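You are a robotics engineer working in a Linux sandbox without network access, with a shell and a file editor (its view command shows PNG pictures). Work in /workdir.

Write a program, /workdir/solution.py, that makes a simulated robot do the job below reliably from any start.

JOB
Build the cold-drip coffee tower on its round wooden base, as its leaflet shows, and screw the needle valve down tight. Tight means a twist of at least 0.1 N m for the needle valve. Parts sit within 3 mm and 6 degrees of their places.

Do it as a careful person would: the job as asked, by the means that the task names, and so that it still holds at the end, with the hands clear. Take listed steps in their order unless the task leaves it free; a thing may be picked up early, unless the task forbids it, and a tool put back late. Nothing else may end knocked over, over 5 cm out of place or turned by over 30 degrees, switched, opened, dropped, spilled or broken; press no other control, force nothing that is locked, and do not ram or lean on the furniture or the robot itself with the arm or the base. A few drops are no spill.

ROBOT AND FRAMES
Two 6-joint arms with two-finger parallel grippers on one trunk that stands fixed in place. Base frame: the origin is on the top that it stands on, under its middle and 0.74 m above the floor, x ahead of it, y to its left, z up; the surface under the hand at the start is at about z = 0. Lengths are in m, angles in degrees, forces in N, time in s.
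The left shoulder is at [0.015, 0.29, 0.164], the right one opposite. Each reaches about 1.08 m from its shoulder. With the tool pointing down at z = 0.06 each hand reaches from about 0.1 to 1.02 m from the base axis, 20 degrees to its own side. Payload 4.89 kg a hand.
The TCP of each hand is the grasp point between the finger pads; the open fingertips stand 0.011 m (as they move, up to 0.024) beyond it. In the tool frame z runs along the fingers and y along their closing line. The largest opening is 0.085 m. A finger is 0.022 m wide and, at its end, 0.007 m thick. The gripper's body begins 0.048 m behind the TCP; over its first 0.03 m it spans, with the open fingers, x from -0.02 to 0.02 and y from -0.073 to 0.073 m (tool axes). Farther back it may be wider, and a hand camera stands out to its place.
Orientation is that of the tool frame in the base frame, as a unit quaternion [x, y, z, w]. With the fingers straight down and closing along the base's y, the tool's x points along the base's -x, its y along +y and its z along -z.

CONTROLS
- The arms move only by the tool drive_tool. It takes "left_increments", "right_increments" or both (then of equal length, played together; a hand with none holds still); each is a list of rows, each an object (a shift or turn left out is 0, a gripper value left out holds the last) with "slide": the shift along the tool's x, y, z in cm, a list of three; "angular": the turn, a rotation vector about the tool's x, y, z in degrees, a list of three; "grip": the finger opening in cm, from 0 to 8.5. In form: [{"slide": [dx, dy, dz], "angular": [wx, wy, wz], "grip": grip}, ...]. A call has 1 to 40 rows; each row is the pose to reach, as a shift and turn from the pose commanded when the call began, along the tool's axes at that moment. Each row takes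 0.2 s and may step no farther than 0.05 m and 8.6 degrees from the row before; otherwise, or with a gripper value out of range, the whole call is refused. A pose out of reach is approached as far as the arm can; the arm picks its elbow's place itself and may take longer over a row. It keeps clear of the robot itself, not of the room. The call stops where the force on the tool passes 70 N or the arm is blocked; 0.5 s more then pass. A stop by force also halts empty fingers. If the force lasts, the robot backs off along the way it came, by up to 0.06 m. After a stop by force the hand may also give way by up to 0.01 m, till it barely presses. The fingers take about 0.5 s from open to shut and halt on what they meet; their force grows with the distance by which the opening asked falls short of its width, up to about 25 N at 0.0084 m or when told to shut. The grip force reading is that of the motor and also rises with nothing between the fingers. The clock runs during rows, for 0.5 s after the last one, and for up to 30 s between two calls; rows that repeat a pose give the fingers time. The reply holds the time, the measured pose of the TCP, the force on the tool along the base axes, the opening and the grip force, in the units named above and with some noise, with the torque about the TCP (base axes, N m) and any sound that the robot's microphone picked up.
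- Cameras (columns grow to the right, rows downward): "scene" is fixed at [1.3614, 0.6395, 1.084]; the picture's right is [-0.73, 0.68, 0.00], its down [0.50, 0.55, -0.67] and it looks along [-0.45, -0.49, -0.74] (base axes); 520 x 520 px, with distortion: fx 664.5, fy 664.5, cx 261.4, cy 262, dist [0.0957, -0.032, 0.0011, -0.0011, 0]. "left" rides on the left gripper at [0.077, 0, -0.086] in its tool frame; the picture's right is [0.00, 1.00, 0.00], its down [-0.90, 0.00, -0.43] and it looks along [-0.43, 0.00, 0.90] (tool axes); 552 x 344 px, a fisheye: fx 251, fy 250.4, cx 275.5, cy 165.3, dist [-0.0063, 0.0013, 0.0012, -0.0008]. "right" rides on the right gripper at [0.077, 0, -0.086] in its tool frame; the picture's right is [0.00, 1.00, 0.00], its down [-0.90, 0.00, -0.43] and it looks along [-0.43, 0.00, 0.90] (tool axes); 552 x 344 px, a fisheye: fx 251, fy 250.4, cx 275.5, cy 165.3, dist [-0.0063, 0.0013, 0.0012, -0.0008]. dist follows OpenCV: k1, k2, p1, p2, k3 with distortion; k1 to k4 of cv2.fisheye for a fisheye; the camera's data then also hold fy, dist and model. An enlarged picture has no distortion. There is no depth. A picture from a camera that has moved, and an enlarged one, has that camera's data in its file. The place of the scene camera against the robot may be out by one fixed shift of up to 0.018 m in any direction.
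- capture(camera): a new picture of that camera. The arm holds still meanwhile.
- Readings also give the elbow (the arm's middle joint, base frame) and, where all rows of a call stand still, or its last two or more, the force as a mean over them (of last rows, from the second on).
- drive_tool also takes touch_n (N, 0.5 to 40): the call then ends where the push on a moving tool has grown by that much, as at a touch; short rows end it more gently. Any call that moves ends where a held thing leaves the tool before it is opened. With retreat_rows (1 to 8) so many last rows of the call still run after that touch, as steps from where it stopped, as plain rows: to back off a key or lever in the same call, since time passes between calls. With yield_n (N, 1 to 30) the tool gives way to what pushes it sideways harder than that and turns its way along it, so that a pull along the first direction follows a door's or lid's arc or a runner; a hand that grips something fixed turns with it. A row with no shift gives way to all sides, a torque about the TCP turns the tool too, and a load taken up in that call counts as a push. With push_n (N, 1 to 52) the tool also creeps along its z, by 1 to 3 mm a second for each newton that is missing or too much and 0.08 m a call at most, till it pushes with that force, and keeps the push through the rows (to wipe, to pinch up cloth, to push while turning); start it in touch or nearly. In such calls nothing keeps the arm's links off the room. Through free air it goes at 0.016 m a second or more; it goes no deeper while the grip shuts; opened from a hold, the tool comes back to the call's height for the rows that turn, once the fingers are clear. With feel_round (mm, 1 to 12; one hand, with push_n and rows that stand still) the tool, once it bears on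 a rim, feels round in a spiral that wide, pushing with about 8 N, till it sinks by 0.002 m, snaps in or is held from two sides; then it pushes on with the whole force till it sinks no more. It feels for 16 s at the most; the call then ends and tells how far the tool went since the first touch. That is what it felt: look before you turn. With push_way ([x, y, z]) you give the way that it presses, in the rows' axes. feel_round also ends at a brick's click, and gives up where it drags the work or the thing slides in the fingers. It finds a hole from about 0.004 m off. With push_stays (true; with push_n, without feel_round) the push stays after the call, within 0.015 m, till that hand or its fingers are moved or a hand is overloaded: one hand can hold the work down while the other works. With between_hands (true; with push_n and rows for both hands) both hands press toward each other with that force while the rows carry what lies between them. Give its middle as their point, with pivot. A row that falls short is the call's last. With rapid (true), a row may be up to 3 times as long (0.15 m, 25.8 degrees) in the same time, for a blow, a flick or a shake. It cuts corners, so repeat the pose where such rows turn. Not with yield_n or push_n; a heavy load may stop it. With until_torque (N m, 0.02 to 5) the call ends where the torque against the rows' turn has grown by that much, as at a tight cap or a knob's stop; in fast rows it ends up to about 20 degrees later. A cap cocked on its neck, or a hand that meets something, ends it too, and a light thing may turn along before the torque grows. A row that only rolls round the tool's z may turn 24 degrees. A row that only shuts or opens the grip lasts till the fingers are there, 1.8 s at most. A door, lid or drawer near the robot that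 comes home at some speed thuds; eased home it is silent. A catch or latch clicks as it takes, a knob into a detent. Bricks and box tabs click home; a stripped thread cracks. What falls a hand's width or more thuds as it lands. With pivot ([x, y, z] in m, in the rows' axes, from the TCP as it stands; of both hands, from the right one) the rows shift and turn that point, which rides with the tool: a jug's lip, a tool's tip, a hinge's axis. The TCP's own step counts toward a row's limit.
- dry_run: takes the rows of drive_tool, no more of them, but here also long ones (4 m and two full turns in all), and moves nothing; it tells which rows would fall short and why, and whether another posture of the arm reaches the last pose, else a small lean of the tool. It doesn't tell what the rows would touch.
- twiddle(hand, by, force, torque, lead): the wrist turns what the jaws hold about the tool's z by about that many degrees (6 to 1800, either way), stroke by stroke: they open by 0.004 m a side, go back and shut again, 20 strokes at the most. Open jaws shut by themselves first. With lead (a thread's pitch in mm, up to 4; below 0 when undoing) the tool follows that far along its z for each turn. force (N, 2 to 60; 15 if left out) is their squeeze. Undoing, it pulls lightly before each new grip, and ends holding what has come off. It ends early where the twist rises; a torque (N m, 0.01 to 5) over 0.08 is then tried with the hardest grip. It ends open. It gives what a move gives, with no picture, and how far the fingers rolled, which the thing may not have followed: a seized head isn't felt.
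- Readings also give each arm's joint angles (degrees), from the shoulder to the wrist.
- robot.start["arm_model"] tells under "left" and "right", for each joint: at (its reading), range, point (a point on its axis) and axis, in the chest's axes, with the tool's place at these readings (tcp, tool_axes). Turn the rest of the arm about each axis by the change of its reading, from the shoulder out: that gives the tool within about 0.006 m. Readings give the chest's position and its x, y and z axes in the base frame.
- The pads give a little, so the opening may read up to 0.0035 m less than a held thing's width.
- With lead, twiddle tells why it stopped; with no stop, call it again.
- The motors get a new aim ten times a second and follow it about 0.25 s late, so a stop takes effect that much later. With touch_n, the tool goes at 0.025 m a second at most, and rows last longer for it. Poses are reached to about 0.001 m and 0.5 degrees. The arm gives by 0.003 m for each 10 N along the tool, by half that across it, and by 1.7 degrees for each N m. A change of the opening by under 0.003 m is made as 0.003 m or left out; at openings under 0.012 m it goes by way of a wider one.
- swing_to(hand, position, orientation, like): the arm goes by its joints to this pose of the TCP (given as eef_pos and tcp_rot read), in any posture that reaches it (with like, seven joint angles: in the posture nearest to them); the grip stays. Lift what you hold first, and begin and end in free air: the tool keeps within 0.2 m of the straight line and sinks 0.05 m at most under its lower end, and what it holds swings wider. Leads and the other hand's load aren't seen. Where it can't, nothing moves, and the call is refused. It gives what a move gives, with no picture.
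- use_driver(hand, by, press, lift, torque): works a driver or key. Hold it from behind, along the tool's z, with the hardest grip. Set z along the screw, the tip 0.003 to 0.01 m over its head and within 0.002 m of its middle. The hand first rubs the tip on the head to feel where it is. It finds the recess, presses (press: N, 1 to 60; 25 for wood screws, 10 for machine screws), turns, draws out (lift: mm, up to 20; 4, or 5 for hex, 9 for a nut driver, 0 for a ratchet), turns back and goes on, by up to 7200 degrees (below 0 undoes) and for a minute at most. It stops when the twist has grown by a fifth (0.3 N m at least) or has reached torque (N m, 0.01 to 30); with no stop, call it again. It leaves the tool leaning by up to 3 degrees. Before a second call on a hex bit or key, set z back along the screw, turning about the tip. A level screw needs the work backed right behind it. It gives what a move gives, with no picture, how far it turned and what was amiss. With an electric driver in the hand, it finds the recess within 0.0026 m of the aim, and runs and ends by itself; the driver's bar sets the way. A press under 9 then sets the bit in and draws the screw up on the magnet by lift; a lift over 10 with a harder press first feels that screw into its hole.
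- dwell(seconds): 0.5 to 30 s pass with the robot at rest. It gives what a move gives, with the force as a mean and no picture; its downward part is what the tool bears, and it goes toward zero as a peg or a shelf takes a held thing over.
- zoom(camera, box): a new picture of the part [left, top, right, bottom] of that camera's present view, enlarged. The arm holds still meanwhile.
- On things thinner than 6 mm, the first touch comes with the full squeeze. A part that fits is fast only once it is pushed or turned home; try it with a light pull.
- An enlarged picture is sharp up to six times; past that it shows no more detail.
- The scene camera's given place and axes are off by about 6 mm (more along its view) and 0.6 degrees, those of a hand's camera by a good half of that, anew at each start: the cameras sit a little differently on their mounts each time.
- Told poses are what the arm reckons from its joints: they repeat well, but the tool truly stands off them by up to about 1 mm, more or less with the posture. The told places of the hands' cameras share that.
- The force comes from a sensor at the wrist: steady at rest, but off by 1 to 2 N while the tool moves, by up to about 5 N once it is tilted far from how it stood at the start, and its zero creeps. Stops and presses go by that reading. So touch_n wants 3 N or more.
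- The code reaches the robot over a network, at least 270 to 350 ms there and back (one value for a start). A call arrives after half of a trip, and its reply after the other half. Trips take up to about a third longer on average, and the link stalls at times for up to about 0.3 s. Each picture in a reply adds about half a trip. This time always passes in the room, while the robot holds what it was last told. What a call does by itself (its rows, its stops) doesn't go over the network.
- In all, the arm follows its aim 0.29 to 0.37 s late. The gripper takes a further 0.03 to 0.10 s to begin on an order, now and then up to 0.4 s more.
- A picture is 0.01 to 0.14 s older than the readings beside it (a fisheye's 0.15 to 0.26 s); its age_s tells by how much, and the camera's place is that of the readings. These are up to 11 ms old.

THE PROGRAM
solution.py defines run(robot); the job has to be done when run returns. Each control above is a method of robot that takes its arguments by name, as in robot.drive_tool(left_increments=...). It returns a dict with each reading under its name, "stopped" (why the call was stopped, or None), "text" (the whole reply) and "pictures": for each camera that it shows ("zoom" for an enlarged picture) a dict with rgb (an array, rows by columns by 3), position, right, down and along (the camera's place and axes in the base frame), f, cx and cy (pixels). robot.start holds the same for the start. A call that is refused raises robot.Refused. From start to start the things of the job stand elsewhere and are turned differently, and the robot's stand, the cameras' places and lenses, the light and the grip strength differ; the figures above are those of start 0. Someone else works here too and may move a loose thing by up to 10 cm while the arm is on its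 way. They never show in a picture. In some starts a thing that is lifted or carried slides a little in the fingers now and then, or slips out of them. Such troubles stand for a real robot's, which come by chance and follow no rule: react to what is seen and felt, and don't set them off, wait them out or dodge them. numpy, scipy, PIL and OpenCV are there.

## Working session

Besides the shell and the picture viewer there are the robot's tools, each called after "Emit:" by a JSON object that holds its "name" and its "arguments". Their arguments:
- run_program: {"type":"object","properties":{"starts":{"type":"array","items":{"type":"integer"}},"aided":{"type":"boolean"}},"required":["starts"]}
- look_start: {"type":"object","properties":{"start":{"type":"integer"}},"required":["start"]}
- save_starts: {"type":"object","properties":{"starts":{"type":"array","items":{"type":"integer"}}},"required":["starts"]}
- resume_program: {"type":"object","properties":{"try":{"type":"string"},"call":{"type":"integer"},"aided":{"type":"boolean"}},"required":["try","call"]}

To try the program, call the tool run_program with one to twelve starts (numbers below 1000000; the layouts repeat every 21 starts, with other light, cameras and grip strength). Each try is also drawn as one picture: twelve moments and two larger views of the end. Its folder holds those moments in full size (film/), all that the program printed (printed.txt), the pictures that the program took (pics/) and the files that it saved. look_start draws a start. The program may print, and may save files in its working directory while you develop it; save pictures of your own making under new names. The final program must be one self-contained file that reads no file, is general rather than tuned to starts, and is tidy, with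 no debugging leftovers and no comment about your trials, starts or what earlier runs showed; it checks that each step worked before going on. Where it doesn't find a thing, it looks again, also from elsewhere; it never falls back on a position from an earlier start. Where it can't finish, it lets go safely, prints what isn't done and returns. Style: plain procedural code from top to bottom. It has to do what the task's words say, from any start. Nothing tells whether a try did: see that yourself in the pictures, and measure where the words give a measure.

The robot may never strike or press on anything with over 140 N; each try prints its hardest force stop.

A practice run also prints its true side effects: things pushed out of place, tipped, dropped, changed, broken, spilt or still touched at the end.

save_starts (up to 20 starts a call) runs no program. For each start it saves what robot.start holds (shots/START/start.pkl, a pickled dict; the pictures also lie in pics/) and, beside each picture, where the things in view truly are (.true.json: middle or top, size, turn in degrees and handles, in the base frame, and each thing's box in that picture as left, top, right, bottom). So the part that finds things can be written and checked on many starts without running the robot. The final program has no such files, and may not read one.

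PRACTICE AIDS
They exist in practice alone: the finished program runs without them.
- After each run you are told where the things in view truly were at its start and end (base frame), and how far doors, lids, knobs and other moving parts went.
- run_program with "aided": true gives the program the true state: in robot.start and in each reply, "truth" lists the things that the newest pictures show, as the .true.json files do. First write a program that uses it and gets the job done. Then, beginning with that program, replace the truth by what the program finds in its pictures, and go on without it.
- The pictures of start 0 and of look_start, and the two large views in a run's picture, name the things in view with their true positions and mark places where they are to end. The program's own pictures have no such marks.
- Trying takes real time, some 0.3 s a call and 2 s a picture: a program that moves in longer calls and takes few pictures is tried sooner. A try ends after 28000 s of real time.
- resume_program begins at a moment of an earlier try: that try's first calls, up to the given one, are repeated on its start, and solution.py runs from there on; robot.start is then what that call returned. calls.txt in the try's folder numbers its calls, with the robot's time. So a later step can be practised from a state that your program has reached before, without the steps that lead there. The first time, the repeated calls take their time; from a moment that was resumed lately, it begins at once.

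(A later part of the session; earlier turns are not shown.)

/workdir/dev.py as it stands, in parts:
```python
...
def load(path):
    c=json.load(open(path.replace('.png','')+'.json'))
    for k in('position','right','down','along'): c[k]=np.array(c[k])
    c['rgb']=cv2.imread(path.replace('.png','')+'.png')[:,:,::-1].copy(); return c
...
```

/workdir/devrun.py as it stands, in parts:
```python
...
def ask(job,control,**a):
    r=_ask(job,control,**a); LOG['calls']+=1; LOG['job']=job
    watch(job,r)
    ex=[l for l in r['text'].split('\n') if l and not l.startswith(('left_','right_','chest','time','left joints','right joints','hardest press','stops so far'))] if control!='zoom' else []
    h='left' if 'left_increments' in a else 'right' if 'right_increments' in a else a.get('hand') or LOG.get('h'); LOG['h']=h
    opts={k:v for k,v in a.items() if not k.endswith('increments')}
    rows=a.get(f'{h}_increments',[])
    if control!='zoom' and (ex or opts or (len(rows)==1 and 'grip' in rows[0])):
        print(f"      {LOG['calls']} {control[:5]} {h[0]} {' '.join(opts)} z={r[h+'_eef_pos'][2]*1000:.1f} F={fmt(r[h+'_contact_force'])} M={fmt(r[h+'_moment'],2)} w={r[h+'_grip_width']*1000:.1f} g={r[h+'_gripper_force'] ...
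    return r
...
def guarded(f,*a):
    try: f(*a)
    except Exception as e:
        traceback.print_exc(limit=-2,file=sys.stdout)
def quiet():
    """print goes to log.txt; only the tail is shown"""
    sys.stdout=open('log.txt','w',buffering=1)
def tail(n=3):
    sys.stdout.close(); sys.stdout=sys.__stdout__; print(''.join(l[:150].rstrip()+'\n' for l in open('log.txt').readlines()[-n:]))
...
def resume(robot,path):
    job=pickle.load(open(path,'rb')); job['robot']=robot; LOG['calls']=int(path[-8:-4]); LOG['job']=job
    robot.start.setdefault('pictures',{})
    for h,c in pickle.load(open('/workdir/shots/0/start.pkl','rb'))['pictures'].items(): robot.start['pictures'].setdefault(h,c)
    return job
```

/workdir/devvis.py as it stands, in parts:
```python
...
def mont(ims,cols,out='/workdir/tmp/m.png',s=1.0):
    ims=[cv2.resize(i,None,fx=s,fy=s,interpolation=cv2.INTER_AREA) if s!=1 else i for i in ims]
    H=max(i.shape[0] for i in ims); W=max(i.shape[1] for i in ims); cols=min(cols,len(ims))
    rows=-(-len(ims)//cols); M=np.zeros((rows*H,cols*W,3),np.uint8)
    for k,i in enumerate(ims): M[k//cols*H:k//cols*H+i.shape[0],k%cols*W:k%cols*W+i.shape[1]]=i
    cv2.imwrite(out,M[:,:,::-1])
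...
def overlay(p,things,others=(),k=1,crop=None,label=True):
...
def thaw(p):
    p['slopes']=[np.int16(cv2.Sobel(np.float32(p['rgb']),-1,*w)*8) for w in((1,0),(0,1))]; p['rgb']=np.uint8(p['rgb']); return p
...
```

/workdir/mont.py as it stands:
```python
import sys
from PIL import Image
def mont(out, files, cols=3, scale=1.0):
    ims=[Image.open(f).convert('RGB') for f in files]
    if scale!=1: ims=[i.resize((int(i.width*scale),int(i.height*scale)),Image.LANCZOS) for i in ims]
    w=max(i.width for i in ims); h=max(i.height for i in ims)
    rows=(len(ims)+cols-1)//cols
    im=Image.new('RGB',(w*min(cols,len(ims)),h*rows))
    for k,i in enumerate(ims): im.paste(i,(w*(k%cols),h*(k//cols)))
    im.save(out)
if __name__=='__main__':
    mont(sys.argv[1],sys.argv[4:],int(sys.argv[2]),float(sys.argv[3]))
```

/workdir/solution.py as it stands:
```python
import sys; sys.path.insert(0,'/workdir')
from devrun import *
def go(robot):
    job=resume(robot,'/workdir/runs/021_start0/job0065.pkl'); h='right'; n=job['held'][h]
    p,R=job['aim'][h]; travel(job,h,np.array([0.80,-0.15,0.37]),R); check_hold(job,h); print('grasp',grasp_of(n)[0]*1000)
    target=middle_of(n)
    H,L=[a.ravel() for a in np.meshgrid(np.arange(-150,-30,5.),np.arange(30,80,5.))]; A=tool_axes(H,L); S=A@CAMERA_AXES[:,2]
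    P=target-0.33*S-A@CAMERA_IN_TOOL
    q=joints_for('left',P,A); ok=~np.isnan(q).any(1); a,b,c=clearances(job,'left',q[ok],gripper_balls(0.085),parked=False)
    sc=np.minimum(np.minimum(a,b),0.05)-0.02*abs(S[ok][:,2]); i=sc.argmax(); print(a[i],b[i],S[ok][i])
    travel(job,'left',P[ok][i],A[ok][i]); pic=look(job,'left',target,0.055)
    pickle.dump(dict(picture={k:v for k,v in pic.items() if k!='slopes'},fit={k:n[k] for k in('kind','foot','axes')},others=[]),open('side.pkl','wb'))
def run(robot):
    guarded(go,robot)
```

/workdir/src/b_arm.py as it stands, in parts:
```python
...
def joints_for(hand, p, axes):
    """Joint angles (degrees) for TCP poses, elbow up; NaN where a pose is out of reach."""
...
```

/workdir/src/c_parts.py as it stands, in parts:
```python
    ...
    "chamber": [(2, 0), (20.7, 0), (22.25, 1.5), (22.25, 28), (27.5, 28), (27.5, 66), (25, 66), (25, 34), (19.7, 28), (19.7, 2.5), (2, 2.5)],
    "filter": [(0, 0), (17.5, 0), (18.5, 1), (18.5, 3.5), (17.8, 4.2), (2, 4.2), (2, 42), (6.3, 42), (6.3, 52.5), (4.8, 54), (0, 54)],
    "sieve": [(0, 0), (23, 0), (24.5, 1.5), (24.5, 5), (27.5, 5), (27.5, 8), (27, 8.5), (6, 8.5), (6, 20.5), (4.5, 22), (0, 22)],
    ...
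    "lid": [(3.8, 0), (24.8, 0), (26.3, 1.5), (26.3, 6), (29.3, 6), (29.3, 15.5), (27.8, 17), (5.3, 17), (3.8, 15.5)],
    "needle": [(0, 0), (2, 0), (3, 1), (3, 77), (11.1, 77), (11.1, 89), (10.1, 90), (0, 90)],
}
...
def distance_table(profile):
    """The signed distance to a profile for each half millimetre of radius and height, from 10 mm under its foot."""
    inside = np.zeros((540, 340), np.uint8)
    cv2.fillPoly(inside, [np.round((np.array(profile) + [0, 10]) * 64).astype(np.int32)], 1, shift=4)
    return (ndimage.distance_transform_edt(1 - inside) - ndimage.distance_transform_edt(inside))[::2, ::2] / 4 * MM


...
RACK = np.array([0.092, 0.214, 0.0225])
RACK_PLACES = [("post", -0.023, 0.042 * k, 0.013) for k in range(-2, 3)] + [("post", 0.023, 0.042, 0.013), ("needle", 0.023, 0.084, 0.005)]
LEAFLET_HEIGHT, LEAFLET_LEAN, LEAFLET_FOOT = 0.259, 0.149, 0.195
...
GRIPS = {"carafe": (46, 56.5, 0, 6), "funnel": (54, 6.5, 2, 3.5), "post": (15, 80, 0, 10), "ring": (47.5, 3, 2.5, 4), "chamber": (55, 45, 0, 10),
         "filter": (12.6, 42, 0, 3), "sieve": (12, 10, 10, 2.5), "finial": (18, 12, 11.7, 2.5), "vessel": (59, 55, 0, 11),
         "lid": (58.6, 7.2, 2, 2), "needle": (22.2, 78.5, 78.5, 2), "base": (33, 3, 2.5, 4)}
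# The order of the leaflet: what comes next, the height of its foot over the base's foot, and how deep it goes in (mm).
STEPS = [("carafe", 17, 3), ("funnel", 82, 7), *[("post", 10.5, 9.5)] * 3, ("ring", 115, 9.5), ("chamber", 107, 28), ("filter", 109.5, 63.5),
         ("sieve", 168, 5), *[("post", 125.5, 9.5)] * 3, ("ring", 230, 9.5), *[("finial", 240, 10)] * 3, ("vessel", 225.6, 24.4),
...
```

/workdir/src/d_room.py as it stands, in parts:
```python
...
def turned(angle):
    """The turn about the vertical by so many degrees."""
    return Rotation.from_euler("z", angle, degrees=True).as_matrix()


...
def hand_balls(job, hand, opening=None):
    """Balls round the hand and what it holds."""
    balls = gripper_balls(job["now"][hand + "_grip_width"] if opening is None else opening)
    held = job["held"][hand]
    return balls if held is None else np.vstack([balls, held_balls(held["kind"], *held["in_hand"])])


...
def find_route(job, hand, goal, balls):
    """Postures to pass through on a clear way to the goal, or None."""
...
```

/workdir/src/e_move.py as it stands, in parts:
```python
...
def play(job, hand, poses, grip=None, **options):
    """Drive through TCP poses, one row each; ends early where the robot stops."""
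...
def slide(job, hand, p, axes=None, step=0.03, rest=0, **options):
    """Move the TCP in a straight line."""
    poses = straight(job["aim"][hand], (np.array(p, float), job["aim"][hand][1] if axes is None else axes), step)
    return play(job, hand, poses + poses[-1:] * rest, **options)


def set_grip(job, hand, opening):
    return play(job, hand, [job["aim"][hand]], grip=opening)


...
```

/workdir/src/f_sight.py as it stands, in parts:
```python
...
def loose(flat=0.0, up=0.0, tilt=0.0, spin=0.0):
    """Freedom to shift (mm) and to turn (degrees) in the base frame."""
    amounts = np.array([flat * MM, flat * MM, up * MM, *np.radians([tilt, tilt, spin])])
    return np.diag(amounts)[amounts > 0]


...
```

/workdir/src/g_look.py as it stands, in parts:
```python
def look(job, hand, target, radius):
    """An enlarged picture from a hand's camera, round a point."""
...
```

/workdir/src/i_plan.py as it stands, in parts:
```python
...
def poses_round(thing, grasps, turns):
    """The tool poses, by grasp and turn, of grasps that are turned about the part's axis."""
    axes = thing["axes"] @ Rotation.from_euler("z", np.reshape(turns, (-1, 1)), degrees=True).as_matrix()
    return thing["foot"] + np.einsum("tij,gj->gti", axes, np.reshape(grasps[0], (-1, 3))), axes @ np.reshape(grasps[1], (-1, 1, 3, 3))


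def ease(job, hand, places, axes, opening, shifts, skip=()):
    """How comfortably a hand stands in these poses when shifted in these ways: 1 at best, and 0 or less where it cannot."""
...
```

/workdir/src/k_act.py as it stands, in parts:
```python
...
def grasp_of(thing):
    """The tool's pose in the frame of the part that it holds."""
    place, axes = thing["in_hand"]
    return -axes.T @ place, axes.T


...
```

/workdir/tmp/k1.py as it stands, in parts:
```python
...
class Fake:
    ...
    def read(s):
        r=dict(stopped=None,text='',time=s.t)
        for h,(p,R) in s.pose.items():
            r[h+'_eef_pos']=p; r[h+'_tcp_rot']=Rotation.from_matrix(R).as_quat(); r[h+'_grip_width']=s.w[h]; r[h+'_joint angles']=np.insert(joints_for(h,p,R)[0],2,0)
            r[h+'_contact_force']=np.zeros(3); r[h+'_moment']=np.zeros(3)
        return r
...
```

```bash
cd /workdir; cat > tmp/f2.py <<'EOF'
from devvis import *
import sys
d=pickle.load(open(sys.argv[1],'rb')); p=thaw(d['picture'])
mont([overlay(p,[d['fit']],d['others'],label=False,k=2)],1); print(p['rgb'].shape, np.linalg.norm(p['eye']-d['fit']['foot'])/p['f']*1000,'mm/px')
EOF
./py tmp/f2.py runs/023_start0/side.pkl
```

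```text
Traceback (most recent call last):
  File "/workdir/tmp/f2.py", line 3, in <module>
    d=pickle.load(open(sys.argv[1],'rb')); p=thaw(d['picture'])
                  ~~~~^^^^^^^^^^^^^^^^^^
FileNotFoundError: [Errno 2] No such file or directory: 'runs/023_start0/side.pkl'
```

View /workdir/tmp/m.png

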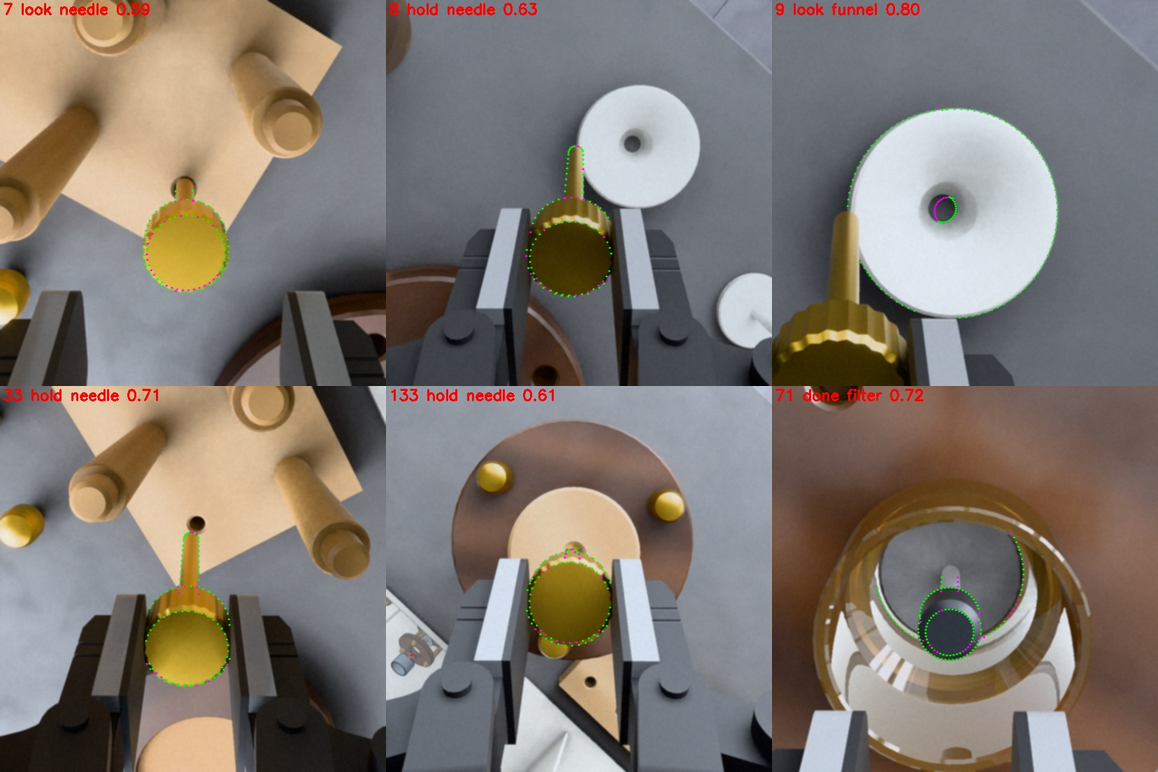

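```bash
cd /workdir; sed -i 's/np.array(\[0.80,-0.15,0.37\]),R/np.array([0.72,-0.17,0.36]),R/' solution.py; cat > tmp/x1.py <<'EOF'
from devvis import *
job=pickle.load(open('runs/021_start0/job0065.pkl','rb')); p,R=job['aim']['right']
print(joints_for('right',np.array([0.72,-0.17,0.36]),R), joints_for('right',np.array([0.8,-0.15,0.37]),R))
print(find_route(job,'right',joints_for('right',np.array([0.72,-0.17,0.36]),R)[0],hand_balls(job,'right')))
EOF
./py tmp/x1.py
```

```text
[[ 11.1298  35.5885  39.3038  67.9453  93.8153 -18.5177]] [[nan nan nan nan nan nan]]
[array([ 12.6,  38. ,  64.3,  95.2,  93.8, -17.1]), array([  9.7002,  37.1238,  42.3925,  78.8817,  95.7163, -19.6289]), array([ 11.1298,  35.5885,  39.3038,  67.9453,  93.8153, -18.5177])]
```

Emit:
{"name": "resume_program", "arguments": {"try": "021_start0", "call": 65, "aided": true}}

```text
start 0: the program ran to its end; ended at 186 s after 4 calls; force stops 0; side effects: dt valve is still touched; picture: runs/024_start0/film.png
truly, at the start (base frame, m): tower base middle [0.797, -0.027, 0.01], turned 4.0 degrees; tower post middle [0.733, -0.193, 0.07], turned 90.0 degrees; tower post middle [0.687, -0.319, 0.07], turned 90.0 degrees; tower post middle [0.687, -0.277, 0.07], turned 90.0 degrees; tower post middle [0.687, -0.235, 0.07], turned 90.0 degrees; tower post middle [0.687, -0.193, 0.07], turned 90.0 degrees; tower post middle [0.687, -0.151, 0.07], turned 90.0 degrees; brass finial middle [0.795, -0.237, 0.013], turned 68.0 degrees; brass finial middle [0.805, -0.188, 0.013], turned -91.0 degrees; brass finial middle [0.663, 0.032, 0.013], turned -67.0 degrees; tower ring middle [0.946, 0.274, 0.01], turned 180.0 degrees; tower ring middle [0.752, 0.317, 0.01], turned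 -111.0 degrees; small carafe middle [0.774, 0.125, 0.036], turned 106.0 degrees; drip funnel middle [0.951, -0.019, 0.009], turned -165.0 degrees; amber coffee chamber middle [0.912, 0.107, 0.033], turned -37.0 degrees; stemmed filter middle [0.926, -0.118, 0.027], turned 155.0 degrees
truly, at the end (base frame, m): tower base middle [0.797, -0.027, 0.01], turned 4.0 degrees; tower post middle [0.733, -0.193, 0.07], turned 90.0 degrees; tower post middle [0.687, -0.319, 0.07], turned 90.0 degrees; tower post middle [0.687, -0.277, 0.07], turned 90.0 degrees; tower post middle [0.687, -0.235, 0.07], turned 90.0 degrees; tower post middle [0.687, -0.193, 0.07], turned 90.0 degrees; tower post middle [0.687, -0.151, 0.07], turned 90.0 degrees; brass finial middle [0.795, -0.237, 0.013], turned 68.0 degrees; brass finial middle [0.805, -0.188, 0.013], turned -91.0 degrees; brass finial middle [0.663, 0.032, 0.013], turned -67.0 degrees; tower ring middle [0.946, 0.274, 0.01], turned 180.0 degrees; tower ring middle [0.752, 0.317, 0.01], turned -111.0 degrees; small carafe middle [0.774, 0.125, 0.036], turned 106.0 degrees; drip funnel middle [0.951, -0.019, 0.009], turned -165.0 degrees; amber coffee chamber middle [0.912, 0.107, 0.033], turned -37.0 degrees; stemmed filter middle [0.926, -0.118, 0.027], turned 155.0 degrees
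  001 hold needle agree 0.69 view 0.90 d=[-0.5 0.2 -1.9] rot=[0.1 0.4 -0.0] at [721.3 -171.5 253.9]
grasp [  1.7651   1.3922 105.7815]
0.06026824943599293 0.2024891184481906 [-0.342  -0.9396  0.0101]
```

```bash
cd /workdir; ./py tmp/f2.py runs/024_start0/side.pkl
```

```text
(552, 552, 3) 0.2017691410115854 mm/px
```

View /workdir/tmp/m.png

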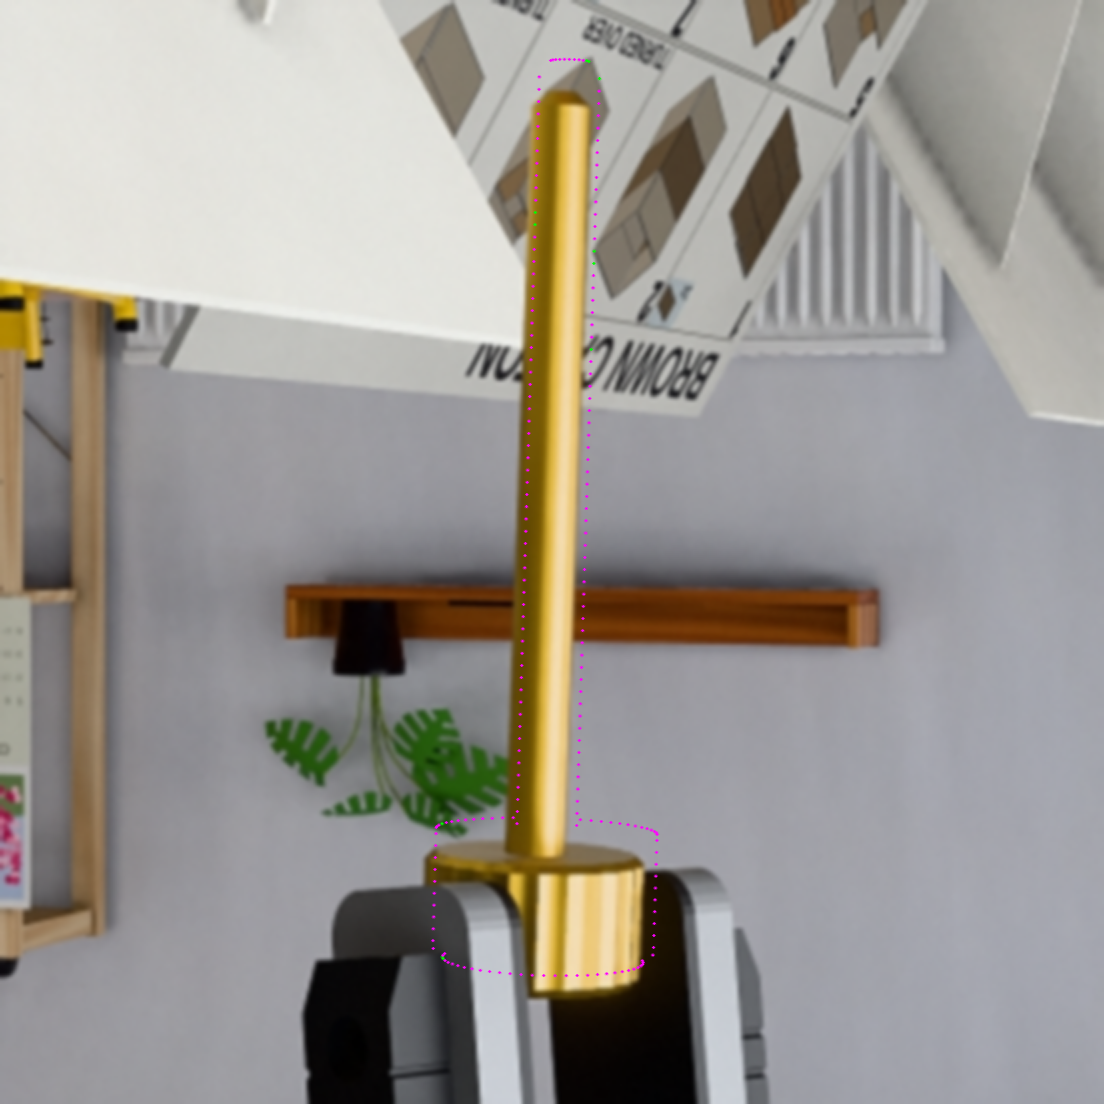

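```bash
cd /workdir; cat > tmp/x2.py <<'EOF'
from devvis import *
import devjob
def setp(kind,prof):
    PROFILES[kind]=prof; DISTANCES[kind]=distance_table(prof)
def go(f,z):
    d=pickle.load(open(f,'rb')); p=thaw(d['picture']); t=d['fit']; 
    s=fit(p,t,loose(2,4,0.5),d['others']); s=fit(p,s,loose(2,4,0.5),d['others']); return f"{s['foot'][2]*1000-z:.1f}({s['agree']:.2f})"
for r,c in((11.1,10.1),(11,10),(10.9,9.9),(10.8,9.8),(10.9,10.3),(10.9,9.5),(10.7,9.7)):
    setp('needle',[(0,0),(1.6,0),(3,1.4),(3,77),(r,77),(r,89),(c,89.7),(0,89.7)])
    print(r,c,go('runs/022_start0/fit001.pkl',31.6+2.7),go('runs/024_start0/fit001.pkl',253.9+2.7),go('runs/021_start0/fit007.pkl',5.8),go('runs/021_start0/fit132.pkl',5.8),go('runs/021_start4/fit007.pkl',5.8),go('runs/021_start5/fit015.pkl',5.8))
for r,c in((6.3,4.8),(6.4,4.9),(6.5,5.0),(6.5,5.3),(6.6,5.1)):
    setp('filter',[(0, 0), (17.5, 0), (18.5, 1), (18.5, 3.5), (17.8, 4.2), (2, 4.2), (2, 42), (r, 42), (r, 52.5), (c, 54), (0, 54)])
    print(r,c,[go(f'runs/021_start0/fit{k:03d}.pkl',111) for k in(71,72,73,76,80,84)],go('runs/021_start0/fit068.pkl',0))
EOF
./py tmp/x2.py
```

```text
11.1 10.1 -3.0(0.74) -3.0(0.68) -4.4(0.57) -5.1(0.65) -4.6(0.57) -6.5(0.65)
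11 10 -2.0(0.74) -2.1(0.68) -2.8(0.57) -3.3(0.64) -3.1(0.57) -5.0(0.65)
10.9 9.9 -1.0(0.74) -1.1(0.68) -1.2(0.57) -1.5(0.65) -1.5(0.57) -3.6(0.67)
10.8 9.8 0.0(0.74) -0.1(0.68) 0.3(0.58) 0.2(0.64) 0.0(0.57) -2.2(0.66)
10.9 10.3 -3.4(0.72) -3.2(0.67) -2.3(0.65) -2.3(0.62) -2.6(0.58) -5.3(0.62)
10.9 9.5 1.5(0.61) -1.4(0.55) -0.7(0.52) 0.4(0.57) -0.7(0.48) -1.9(0.55)
10.7 9.7 1.0(0.74) 0.9(0.68) 1.8(0.58) 1.9(0.66) 1.6(0.57) -0.7(0.66)
6.3 4.8 ['4.6(0.72)', '4.3(0.71)', '3.0(0.69)', '5.8(0.74)', '5.9(0.74)', '5.1(0.70)'] 1.2(0.75)
6.4 4.9 ['3.0(0.74)', '1.0(0.74)', '1.2(0.72)', '1.3(0.75)', '3.6(0.74)', '1.5(0.73)'] 0.7(0.80)
6.5 5.0 ['0.3(0.72)', '-0.8(0.73)', '-0.2(0.73)', '-0.2(0.76)', '-0.5(0.75)', '-0.0(0.74)'] 0.0(0.81)
6.5 5.3 ['-2.0(0.71)', '-3.5(0.70)', '-0.2(0.71)', '-2.3(0.71)', '-0.7(0.71)', '-0.8(0.71)'] -0.4(0.79)
6.6 5.1 ['-2.1(0.74)', '-2.7(0.72)', '-1.3(0.71)', '-1.6(0.75)', '-2.3(0.73)', '-1.4(0.73)'] -0.6(0.79)
```

```bash
cd /workdir; python3 - <<'EOF'
import re
p='src/c_parts.py'; s=open(p).read()
s=s.replace('"needle": [(0, 0), (2, 0), (3, 1), (3, 77), (11.1, 77), (11.1, 89), (10.1, 90), (0, 90)]','"needle": [(0, 0), (1.6, 0), (3, 1.4), (3, 77), (10.8, 77), (10.8, 89), (9.8, 89.7), (0, 89.7)]')
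s=s.replace('(6.3, 42), (6.3, 52.5), (4.8, 54)','(6.5, 42), (6.5, 52.5), (5, 54)')
s=s.replace('0.084, 0.005)]','0.084, 0.0058)]').replace('("filter", 109.5, 63.5)','("filter", 111, 62)').replace('"filter": (12.6,','"filter": (13,').replace('"needle": (22.2, 78.5, 78.5, 2)','"needle": (22, 78, 78, 2)')
open(p,'w').write(s)
EOF
cat > tmp/x3.py <<'EOF'
from devvis import *
job=pickle.load(open('runs/021_start0/job0558.pkl','rb')); h='right'; n=job['held'][h]; p,R=job['aim'][h]; print(n['foot'],n['axes'][:,2],p,R[:,2],grasp_of(n)[0])
T=np.arange(-180,181,10.); P,A=poses_round(n,grasp_of(n),T)
print(np.c_[T,ease(job,h,P,A,0.03,[0*UP],[n])[0],joints_for(h,P[0],A[0])][::2].round(1))
EOF
./py tmp/x3.py
```

```text
[ 0.7994 -0.0298  0.2384] [-0.0006  0.0018  1.    ] [ 0.792  -0.0332  0.3469] [ 0.3114  0.2903 -0.9048] [-0.0032 -0.0066  0.1089]
[[-180.    -1.     nan    nan    nan    nan    nan    nan]
 [-160.    -1.     nan    nan    nan    nan    nan    nan]
 [-140.    -1.     nan    nan    nan    nan    nan    nan]
 [-120.    -1.     nan    nan    nan    nan    nan    nan]
 [-100.    -1.     nan    nan    nan    nan    nan    nan]
 [ -80.     1.    25.4   46.    31.3   89.3  112.4 -120.2]
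 [ -60.     1.    23.7   38.9   45.4  103.8  106.5 -142.4]
 [ -40.     0.8   21.1   34.9   53.2  112.1   98.  -163.9]
 [ -20.    -1.     nan    nan    nan    nan    nan    nan]
 [   0.     1.    15.2   33.3   55.5  111.5   78.9  154.1]
 [  20.     0.6   12.8   35.8   50.   102.8   71.2  132.3]
 [  40.     1.    11.3   41.2   38.9   88.8   66.4  109.9]
 [  60.     0.2   10.9   52.7   15.5   67.5   64.9   87.4]
 [  80.    -1.     nan    nan    nan    nan    nan    nan]
 [ 100.    -1.     nan    nan    nan    nan    nan    nan]
 [ 120.    -1.     nan    nan    nan    nan    nan    nan]
 [ 140.    -1.     nan    nan    nan    nan    nan    nan]
 [ 160.    -1.     nan    nan    nan    nan    nan    nan]
 [ 180.    -1.     nan    nan    nan    nan    nan    nan]]
```

```bash
cd /workdir; cat > solution.py <<'EOF'
import sys; sys.path.insert(0,'/workdir')
from devrun import *
def go(robot):
    job=resume(robot,'/workdir/runs/021_start0/job0558.pkl'); h='right'; n=job['held'][h]; job['held'][h]=None
    c=n['foot']*[1,1,0]; ims=[]
    def shot(tag):
        pic=look(job,h,c+0.31*UP,0.07); im=pic['rgb'].copy(); cv2.putText(im,tag,(4,20),0,0.7,(255,0,0),2); ims.append(im)
        cv2.imwrite(f'x{len(ims):02d}.jpg',im[:,:,::-1])
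    def arc(a,step=5,**o):
        p,R=job['aim'][h]; k=int(abs(a)/step+0.99)
        return play(job,h,[(c+turned(t)@(p-c),turned(t)@R) for t in np.linspace(0,a,k+1)[1:]],**o)
    def down(): return (-UP@job['aim'][h][1]).tolist()
    ask(job,'dwell',seconds=1); shot('start')
    slide(job,h,job['aim'][h][0]-0.008*UP,step=0.0005,touch_n=3); ask(job,'dwell',seconds=1); shot('touch')
    arc(45); ask(job,'dwell',seconds=1); shot('ccw45')
    for k in range(5):
        arc(-55,push_n=4,push_way=down(),until_torque=0.15); ask(job,'dwell',seconds=1); shot(f'cw{k}')
        p,R=job['aim'][h]; set_grip(job,h,0.032); 
        back=np.degrees(np.arctan2(0.29,0.3114)-np.arctan2(R[1,2],R[0,2]))+45; print('back',back)
        arc(back,step=8); set_grip(job,h,0); shot('regrip')
def run(robot):
    quiet(); guarded(go,robot); tail(1)
EOF
```

```text
(no output)
```

Emit:
{"name": "resume_program", "arguments": {"try": "021_start0", "call": 558, "aided": true}}

```text
start 0: the program ran to its end; ended at 1253 s after 1 calls; force stops 0; side effects: dt valve is still touched; picture: runs/025_start0/film.png
truly, at the start (base frame, m): tower base middle [0.797, -0.027, 0.01], turned 4.0 degrees; tower post middle [0.733, -0.193, 0.07], turned 90.0 degrees; tower post middle [0.687, -0.319, 0.07], turned 90.0 degrees; tower post middle [0.687, -0.277, 0.07], turned 90.0 degrees; tower post middle [0.687, -0.235, 0.07], turned 90.0 degrees; tower post middle [0.687, -0.193, 0.07], turned 90.0 degrees; tower post middle [0.687, -0.151, 0.07], turned 90.0 degrees; brass finial middle [0.795, -0.237, 0.013], turned 68.0 degrees; brass finial middle [0.805, -0.188, 0.013], turned -91.0 degrees; brass finial middle [0.663, 0.032, 0.013], turned -67.0 degrees; tower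 ring middle [0.946, 0.274, 0.01], turned 180.0 degrees; tower ring middle [0.752, 0.317, 0.01], turned -111.0 degrees; small carafe middle [0.774, 0.125, 0.036], turned 106.0 degrees; drip funnel middle [0.951, -0.019, 0.009], turned -165.0 degrees; amber coffee chamber middle [0.912, 0.107, 0.033], turned -37.0 degrees; stemmed filter middle [0.926, -0.118, 0.027], turned 155.0 degrees
truly, at the end (base frame, m): tower base middle [0.796, -0.027, 0.01], turned 4.0 degrees; tower post middle [0.751, -0.058, 0.182], turned 95.0 degrees; tower post middle [0.846, -0.051, 0.067], turned 143.0 degrees; tower post middle [0.792, 0.028, 0.068], turned 124.0 degrees; tower post middle [0.751, -0.058, 0.068], turned 94.0 degrees; tower post middle [0.846, -0.051, 0.182], turned -156.0 degrees; tower post middle [0.793, 0.027, 0.182], turned 95.0 degrees; brass finial middle [0.751, -0.058, 0.254], turned 72.0 degrees; brass finial middle [0.847, -0.052, 0.254], turned 153.0 degrees; brass finial middle [0.793, 0.027, 0.254], turned -13.0 degrees; tower ring middle [0.796, -0.027, 0.125], turned 124.0 degrees; tower ring middle [0.797, -0.028, 0.24], turned 124.0 degrees; small carafe middle [0.796, -0.028, 0.052], turned 121.0 degrees; drip funnel middle [0.795, -0.029, 0.09], turned -162.0 degrees; amber coffee chamber middle [0.798, -0.028, 0.14], turned -44.0 degrees; stemmed filter middle [0.797, -0.028, 0.138], turned -81.0 degrees
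TypeError: 'NoneType' object is not subscriptable
```

```bash
cd /workdir; cut -c1-330 runs/025_start0/log.txt; ./py mont.py tmp/m.png 4 0.55 runs/025_start0/x*.jpg
```

```text
Traceback (most recent call last):
  File "solution.py", line 13, in go
    ask(job,'dwell',seconds=1); shot('start')
    ~~~^^^^^^^^^^^^^^^^^^^^^^^
  File "/workdir/devrun.py", line 48, in ask
    print(f"      {LOG['calls']} {control[:5]} {h[0]} {' '.join(opts)} z={r[h+'_eef_pos'][2]*1000:.1f} F={fmt(r[h+'_contact_force'])} M={fmt(r[h+'_moment'],2)} w={r[h+'_grip_width']*1000:.1f} g={r[h+'_gripper_force']:.0f}",' | '.join(ex)[:200])
                                                ~^^^
TypeError: 'NoneType' object is not subscriptableTraceback (most recent call last):
  File "/workdir/mont.py", line 12, in <module>
    mont(sys.argv[1],sys.argv[4:],int(sys.argv[2]),float(sys.argv[3]))
    ~~~~^^^^^^^^^^^^^^^^^^^^^^^^^^^^^^^^^^^^^^^^^^^^^^^^^^^^^^^^^^^^^^
  File "/workdir/mont.py", line 4, in mont
    ims=[Image.open(f).convert('RGB') for f in files]
         ~~~~~~~~~~^^^
    fp = builtins.open(filename, "rb")
FileNotFoundError: [Errno 2] No such file or directory: 'runs/025_start0/x*.jpg'
```

```bash
cd /workdir; sed -i "s/or LOG.get('h'); LOG/or LOG.get('h') or next((k for k in SIDE if job['now'][k+'_grip_width']<0.05),'right'); LOG/" devrun.py; sed -i "s/,' | '.join(ex)\[:200\])/,' | '.join(ex).replace('; the commanded pose now lies on the row\\\\'s line, as far along as the tool got','').replace('the force on the tool changed by as much as was asked','touch')[:300])/" devrun.py; sed -n 44,49p devrun.py; ./py -c "import devrun"
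```

```text
    h='left' if 'left_increments' in a else 'right' if 'right_increments' in a else a.get('hand') or LOG.get('h') or next((k for k in SIDE if job['now'][k+'_grip_width']<0.05),'right'); LOG['h']=h
    opts={k:v for k,v in a.items() if not k.endswith('increments')}
    rows=a.get(f'{h}_increments',[])
    if control!='zoom' and (ex or opts or (len(rows)==1 and 'grip' in rows[0])):
        print(f"      {LOG['calls']} {control[:5]} {h[0]} {' '.join(opts)} z={r[h+'_eef_pos'][2]*1000:.1f} F={fmt(r[h+'_contact_force'])} M={fmt(r[h+'_moment'],2)} w={r[h+'_grip_width']*1000:.1f} g={r[h+'_gripper_force']:.0f}",' | '.join(ex).replace('; the commanded pose now lies on the row\'s line, as far along as the tool got','').replace('the force on the tool changed by as much as was asked','touch')[:300])
    return r
```

Emit:
{"name": "resume_program", "arguments": {"try": "021_start0", "call": 558, "aided": true}}

```text
start 0: the program ran to its end; ended at 1324 s after 43 calls; force stops 0; side effects: dt valve is still touched; picture: runs/026_start0/film.png
truly, at the start (base frame, m): tower base middle [0.797, -0.027, 0.01], turned 4.0 degrees; tower post middle [0.733, -0.193, 0.07], turned 90.0 degrees; tower post middle [0.687, -0.319, 0.07], turned 90.0 degrees; tower post middle [0.687, -0.277, 0.07], turned 90.0 degrees; tower post middle [0.687, -0.235, 0.07], turned 90.0 degrees; tower post middle [0.687, -0.193, 0.07], turned 90.0 degrees; tower post middle [0.687, -0.151, 0.07], turned 90.0 degrees; brass finial middle [0.795, -0.237, 0.013], turned 68.0 degrees; brass finial middle [0.805, -0.188, 0.013], turned -91.0 degrees; brass finial middle [0.663, 0.032, 0.013], turned -67.0 degrees; tower ring middle [0.946, 0.274, 0.01], turned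 180.0 degrees; tower ring middle [0.752, 0.317, 0.01], turned -111.0 degrees; small carafe middle [0.774, 0.125, 0.036], turned 106.0 degrees; drip funnel middle [0.951, -0.019, 0.009], turned -165.0 degrees; amber coffee chamber middle [0.912, 0.107, 0.033], turned -37.0 degrees; stemmed filter middle [0.926, -0.118, 0.027], turned 155.0 degrees
truly, at the end (base frame, m): tower base middle [0.797, -0.027, 0.01], turned 4.0 degrees; tower post middle [0.747, -0.039, 0.182], turned 64.0 degrees; tower post middle [0.847, -0.051, 0.068], turned 142.0 degrees; tower post middle [0.793, 0.028, 0.067], turned 125.0 degrees; tower post middle [0.752, -0.058, 0.068], turned 93.0 degrees; tower post middle [0.829, -0.068, 0.181], turned -177.0 degrees; tower post middle [0.813, 0.017, 0.181], turned 77.0 degrees; brass finial middle [0.743, -0.02, 0.253], turned 23.0 degrees; brass finial middle [0.811, -0.086, 0.25], turned 104.0 degrees; brass finial middle [0.834, 0.006, 0.251], turned -60.0 degrees; tower ring middle [0.798, -0.027, 0.125], turned 124.0 degrees; tower ring middle [0.795, -0.033, 0.238], turned 76.0 degrees; small carafe middle [0.796, -0.028, 0.052], turned 121.0 degrees; amber coffee chamber middle [0.799, -0.027, 0.14], turned -43.0 degrees; stemmed filter middle [0.798, -0.028, 0.138], turned -81.0 degrees; drip spreader middle [0.799, -0.027, 0.177], turned -38.0 degrees
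      600 drive r  z=336.6 F=[-2.3 -0.8 1.6] M=[0.04 -0.14 -0.09] w=22.0 g=25
```

```bash
cd /workdir; cut -c1-330 runs/026_start0/log.txt; ./py mont.py tmp/m.png 4 0.55 runs/026_start0/x*.jpg
```

```text
      559 dwell l seconds z=462.5 F=[0.1 -0.7 -0.2] M=[0.09 0.01 0.00] w=24.9 g=0 
      561 drive r touch_n z=343.8 F=[-1.9 -0.7 0.0] M=[0.07 -0.15 0.00] w=22.0 g=25 stopped in row 13 (right hand): touch
      562 dwell r seconds z=344.0 F=[-1.4 -0.6 -0.5] M=[0.07 -0.10 0.00] w=22.0 g=25 
  TRUTH @564 finial now at [754 -61 254]
      565 dwell r seconds z=344.1 F=[-1.7 -0.6 -0.5] M=[0.06 -0.21 -0.10] w=22.0 g=26 
      567 drive r push_n push_way until_torque z=343.5 F=[-1.3 -0.5 4.3] M=[0.04 -0.06 0.03] w=22.0 g=24 
      568 dwell r seconds z=343.5 F=[-1.6 -0.4 4.3] M=[0.06 -0.10 0.02] w=22.0 g=25 
      570 drive r  z=343.6 F=[-0.8 -0.4 -0.6] M=[0.01 -0.09 -0.04] w=31.6 g=0 
back 55.109150258283904
      572 drive r  z=340.4 F=[-1.4 -0.8 0.7] M=[0.07 -0.11 -0.04] w=21.5 g=25 
  TRUTH @574 finial now at [797 27 254]
      574 drive r push_n push_way until_torque z=340.3 F=[-1.8 -0.6 5.4] M=[0.05 -0.04 0.02] w=21.5 g=25 
      575 dwell r seconds z=340.3 F=[-1.7 -0.5 5.3] M=[0.05 -0.07 0.02] w=21.5 g=25 
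      577 drive r  z=340.3 F=[-0.5 -0.7 -0.4] M=[0.05 -0.03 0.00] w=31.6 g=0 
back 55.109150258283904
      579 drive r  z=338.5 F=[-1.6 -0.5 2.6] M=[0.04 -0.02 -0.07] w=22.0 g=24 
  TRUTH @581 post now at [749 -51 183]
  TRUTH @581 post now at [844 -58 183]
  TRUTH @581 post now at [803 27 183]
  TRUTH @581 finial now at [749 -45 254]
  TRUTH @581 finial now at [842 -63 255]
  TRUTH @581 finial now at [811 27 254]
      581 drive r push_n push_way until_torque z=339.2 F=[-1.0 -0.9 4.4] M=[0.18 0.01 0.04] w=22.0 g=25 
  TRUTH @582 ring now at [801 -28 241]
      582 dwell r seconds z=339.2 F=[-0.9 -0.8 4.6] M=[0.16 0.00 0.00] w=22.0 g=25 
      584 drive r  z=339.1 F=[-0.7 -0.5 -0.5] M=[0.03 -0.09 -0.01] w=31.9 g=0 
back 54.73040252473575
  TRUTH @585 post now at [800 23 183]
  TRUTH @585 finial now at [845 -69 254]
  TRUTH @585 finial now at [807 18 255]
  TRUTH @585 ring now at [801 -37 240]
      586 drive r  z=339.0 F=[-1.1 -0.4 4.1] M=[0.13 -0.23 -0.07] w=22.0 g=25 
  TRUTH @588 post now at [743 -44 183]
  TRUTH @588 post now at [832 -68 183]
  TRUTH @588 post now at [808 21 183]
  TRUTH @588 finial now at [738 -33 254]
  TRUTH @588 finial now at [821 -80 254]
  TRUTH @588 finial now at [820 16 254]
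  TRUTH @588 ring now at [793 -32 240]
      588 drive r push_n push_way until_torque z=339.2 F=[-0.4 -0.5 4.2] M=[0.21 0.03 0.01] w=22.0 g=26 
      589 dwell r seconds z=338.9 F=[-0.1 0.2 2.4] M=[0.18 0.06 -0.01] w=22.0 g=25 
      591 drive r  z=338.0 F=[-0.7 -0.6 0.7] M=[0.05 -0.13 -0.02] w=31.6 g=0 
back 54.90804843530075
  TRUTH @593 post now at [747 -47 183]
  TRUTH @593 post now at [836 -67 182]
  TRUTH @593 finial now at [742 -36 255]
  TRUTH @593 finial now at [825 -83 252]
  TRUTH @593 finial now at [824 12 253]
  TRUTH @593 ring now at [796 -35 240]
      593 drive r  z=338.5 F=[-2.0 -1.4 2.2] M=[0.06 -0.10 -0.08] w=22.0 g=25 
  TRUTH @595 finial now at [739 -26 253]
  TRUTH @595 finial now at [816 -81 251]
      595 drive r push_n push_way until_torque z=337.4 F=[-0.4 -0.7 2.6] M=[-0.03 -0.08 -0.04] w=21.5 g=25 
  TRUTH @596 finial now at [828 13 253]
      596 dwell r seconds z=337.3 F=[-0.7 0.0 2.2] M=[-0.03 -0.15 -0.04] w=21.5 g=25 
  TRUTH @597 post now at [745 -40 182]
  TRUTH @598 post now at [829 -66 181]
  TRUTH @598 finial now at [739 -20 252]
  TRUTH @598 finial now at [812 -81 252]
      598 drive r  z=336.6 F=[-0.4 -0.7 -0.1] M=[0.07 -0.10 0.00] w=31.6 g=0 
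back 55.79159815265808
  TRUTH @599 post now at [812 18 181]
  TRUTH @599 finial now at [810 -85 250]
  TRUTH @599 finial now at [831 8 252]
  TRUTH @600 finial now at [743 -20 253]
      600 drive r  z=336.6 F=[-2.3 -0.8 1.6] M=[0.04 -0.14 -0.09] w=22.0 g=25 
```

View /workdir/tmp/m.png

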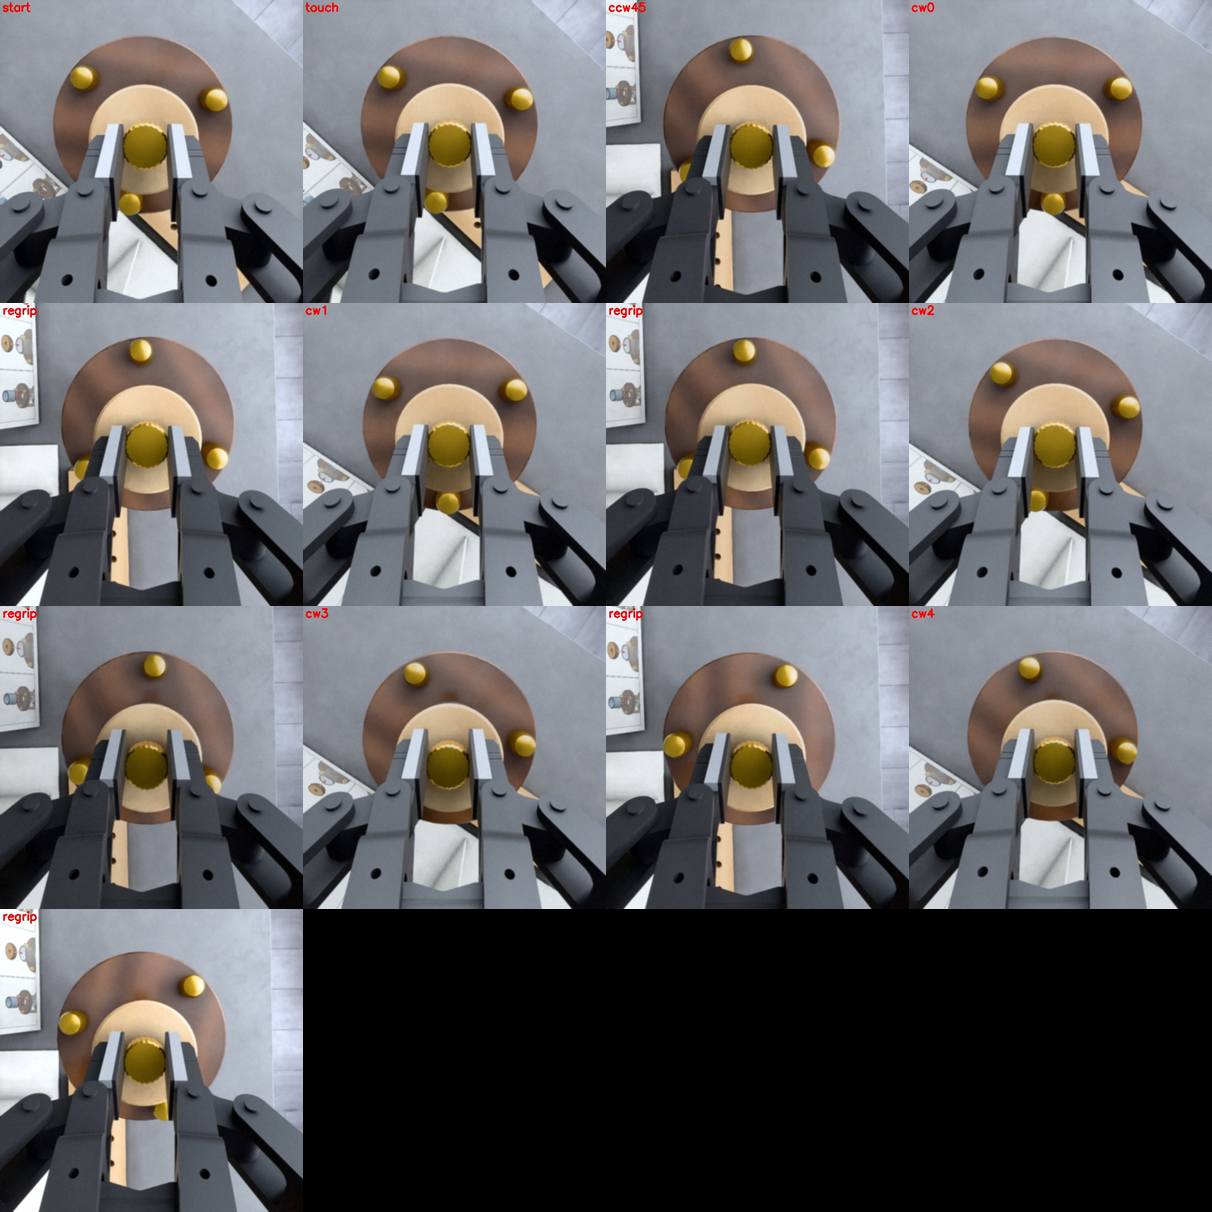

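View /workdir/runs/026_start0/film.png

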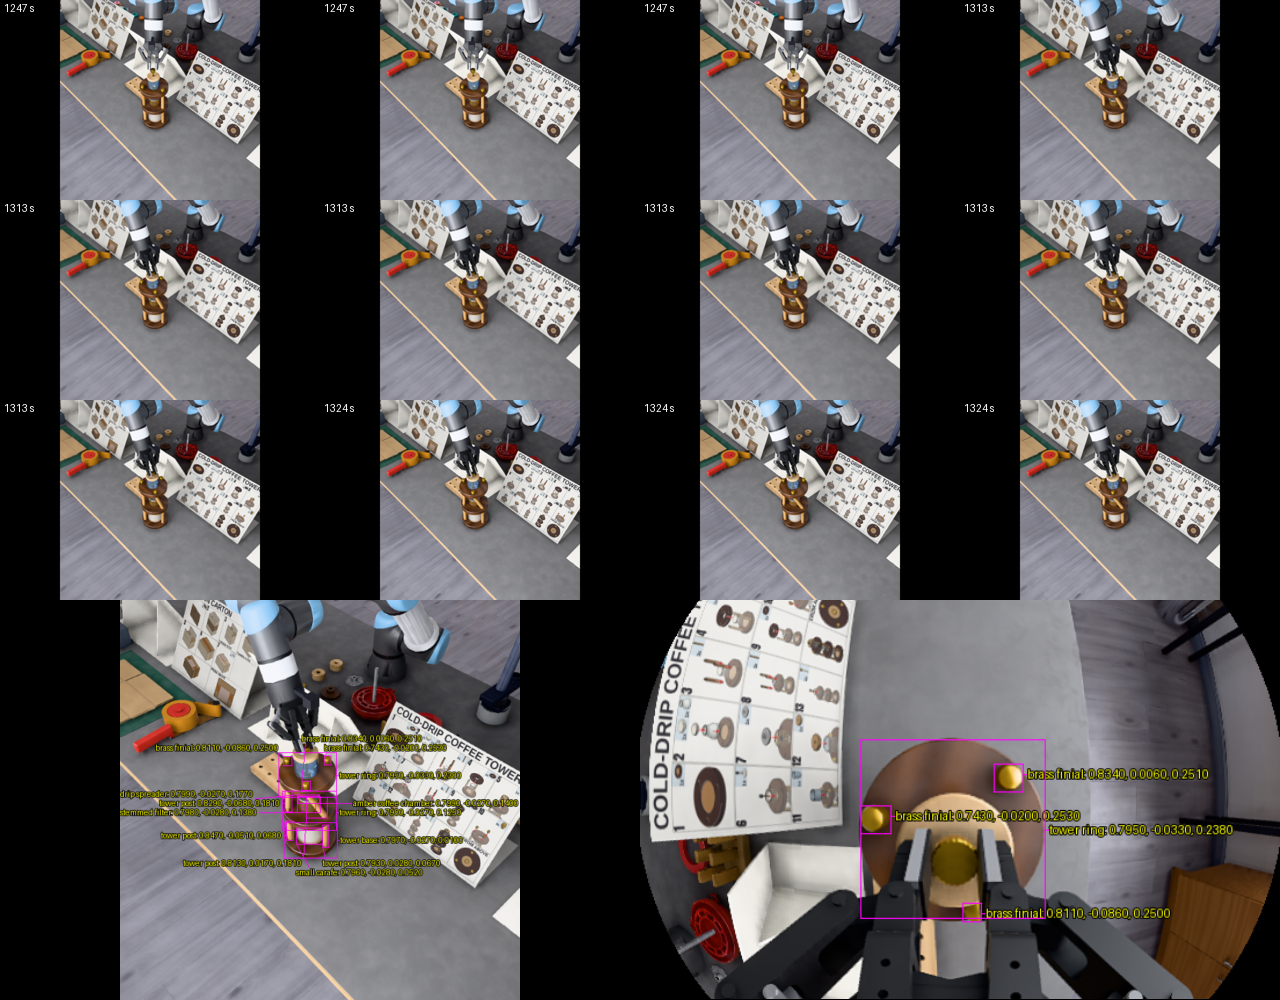

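```bash
cd /workdir; ls runs/002_start1/pics runs/004_start0/pics runs/003_start1/pics | head -60; sed -n 1,12p runs/026_start0/calls.txt | cut -c1-200; tail -44 runs/026_start0/calls.txt | head -16 | cut -c1-200
```

```text
runs/002_start1/pics:
000_left.json
000_left.png
000_right.json
000_right.png
000_scene.json
000_scene.png

runs/003_start1/pics:
000_left.json
000_left.png
000_right.json
000_right.png
000_scene.json
000_scene.png
001_zoom.json
001_zoom.png
002_zoom.json
002_zoom.png
003_zoom.json
003_zoom.png
004_zoom.json
004_zoom.png
005_zoom.json
005_zoom.png
006_zoom.json
006_zoom.png
007_zoom.json
007_zoom.png
008_zoom.json
008_zoom.png

runs/004_start0/pics:
000_left.json
000_left.png
000_right.json
000_right.png
000_scene.json
000_scene.png
004_left.json
004_left.png
005_zoom.json
005_zoom.png
006_zoom.json
006_zoom.png
007_zoom.json
007_zoom.png
008_right.json
008_right.png
009_zoom.json
009_zoom.png
010_zoom.json
010_zoom.png
011_zoom.json
011_zoom.png
012_zoom.json
012_zoom.png
013_zoom.json
013_zoom.png
014_zoom.json
1 1.6 s drive_tool
2 3.4 s drive_tool
3 7.5 s drive_tool
4 12.0 s drive_tool
5 12.4 s zoom
6 12.9 s zoom
7 13.4 s zoom
8 13.9 s zoom
9 18.6 s drive_tool
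10 18.9 s zoom
11 19.4 s zoom
12 20.0 s zoom
558 1250.6 s drive_tool
559 1252.4 s dwell
560 1252.7 s zoom
561 1256.3 s drive_tool
562 1258.2 s dwell
563 1258.5 s zoom
564 1261.5 s drive_tool
565 1263.3 s dwell
566 1263.7 s zoom
567 1266.9 s drive_tool
568 1268.7 s dwell
569 1269.0 s zoom
570 1271.0 s drive_tool
571 1273.3 s drive_tool
572 1274.7 s drive_tool
573 1275.0 s zoom
```

```bash
cd /workdir; ./py mont.py tmp/m.png 4 0.45 runs/003_start1/pics/00[1-8]_zoom.png runs/004_start0/pics/00[5-7]_zoom.png runs/004_start0/pics/009_zoom.png
```

```text
(no output)
```

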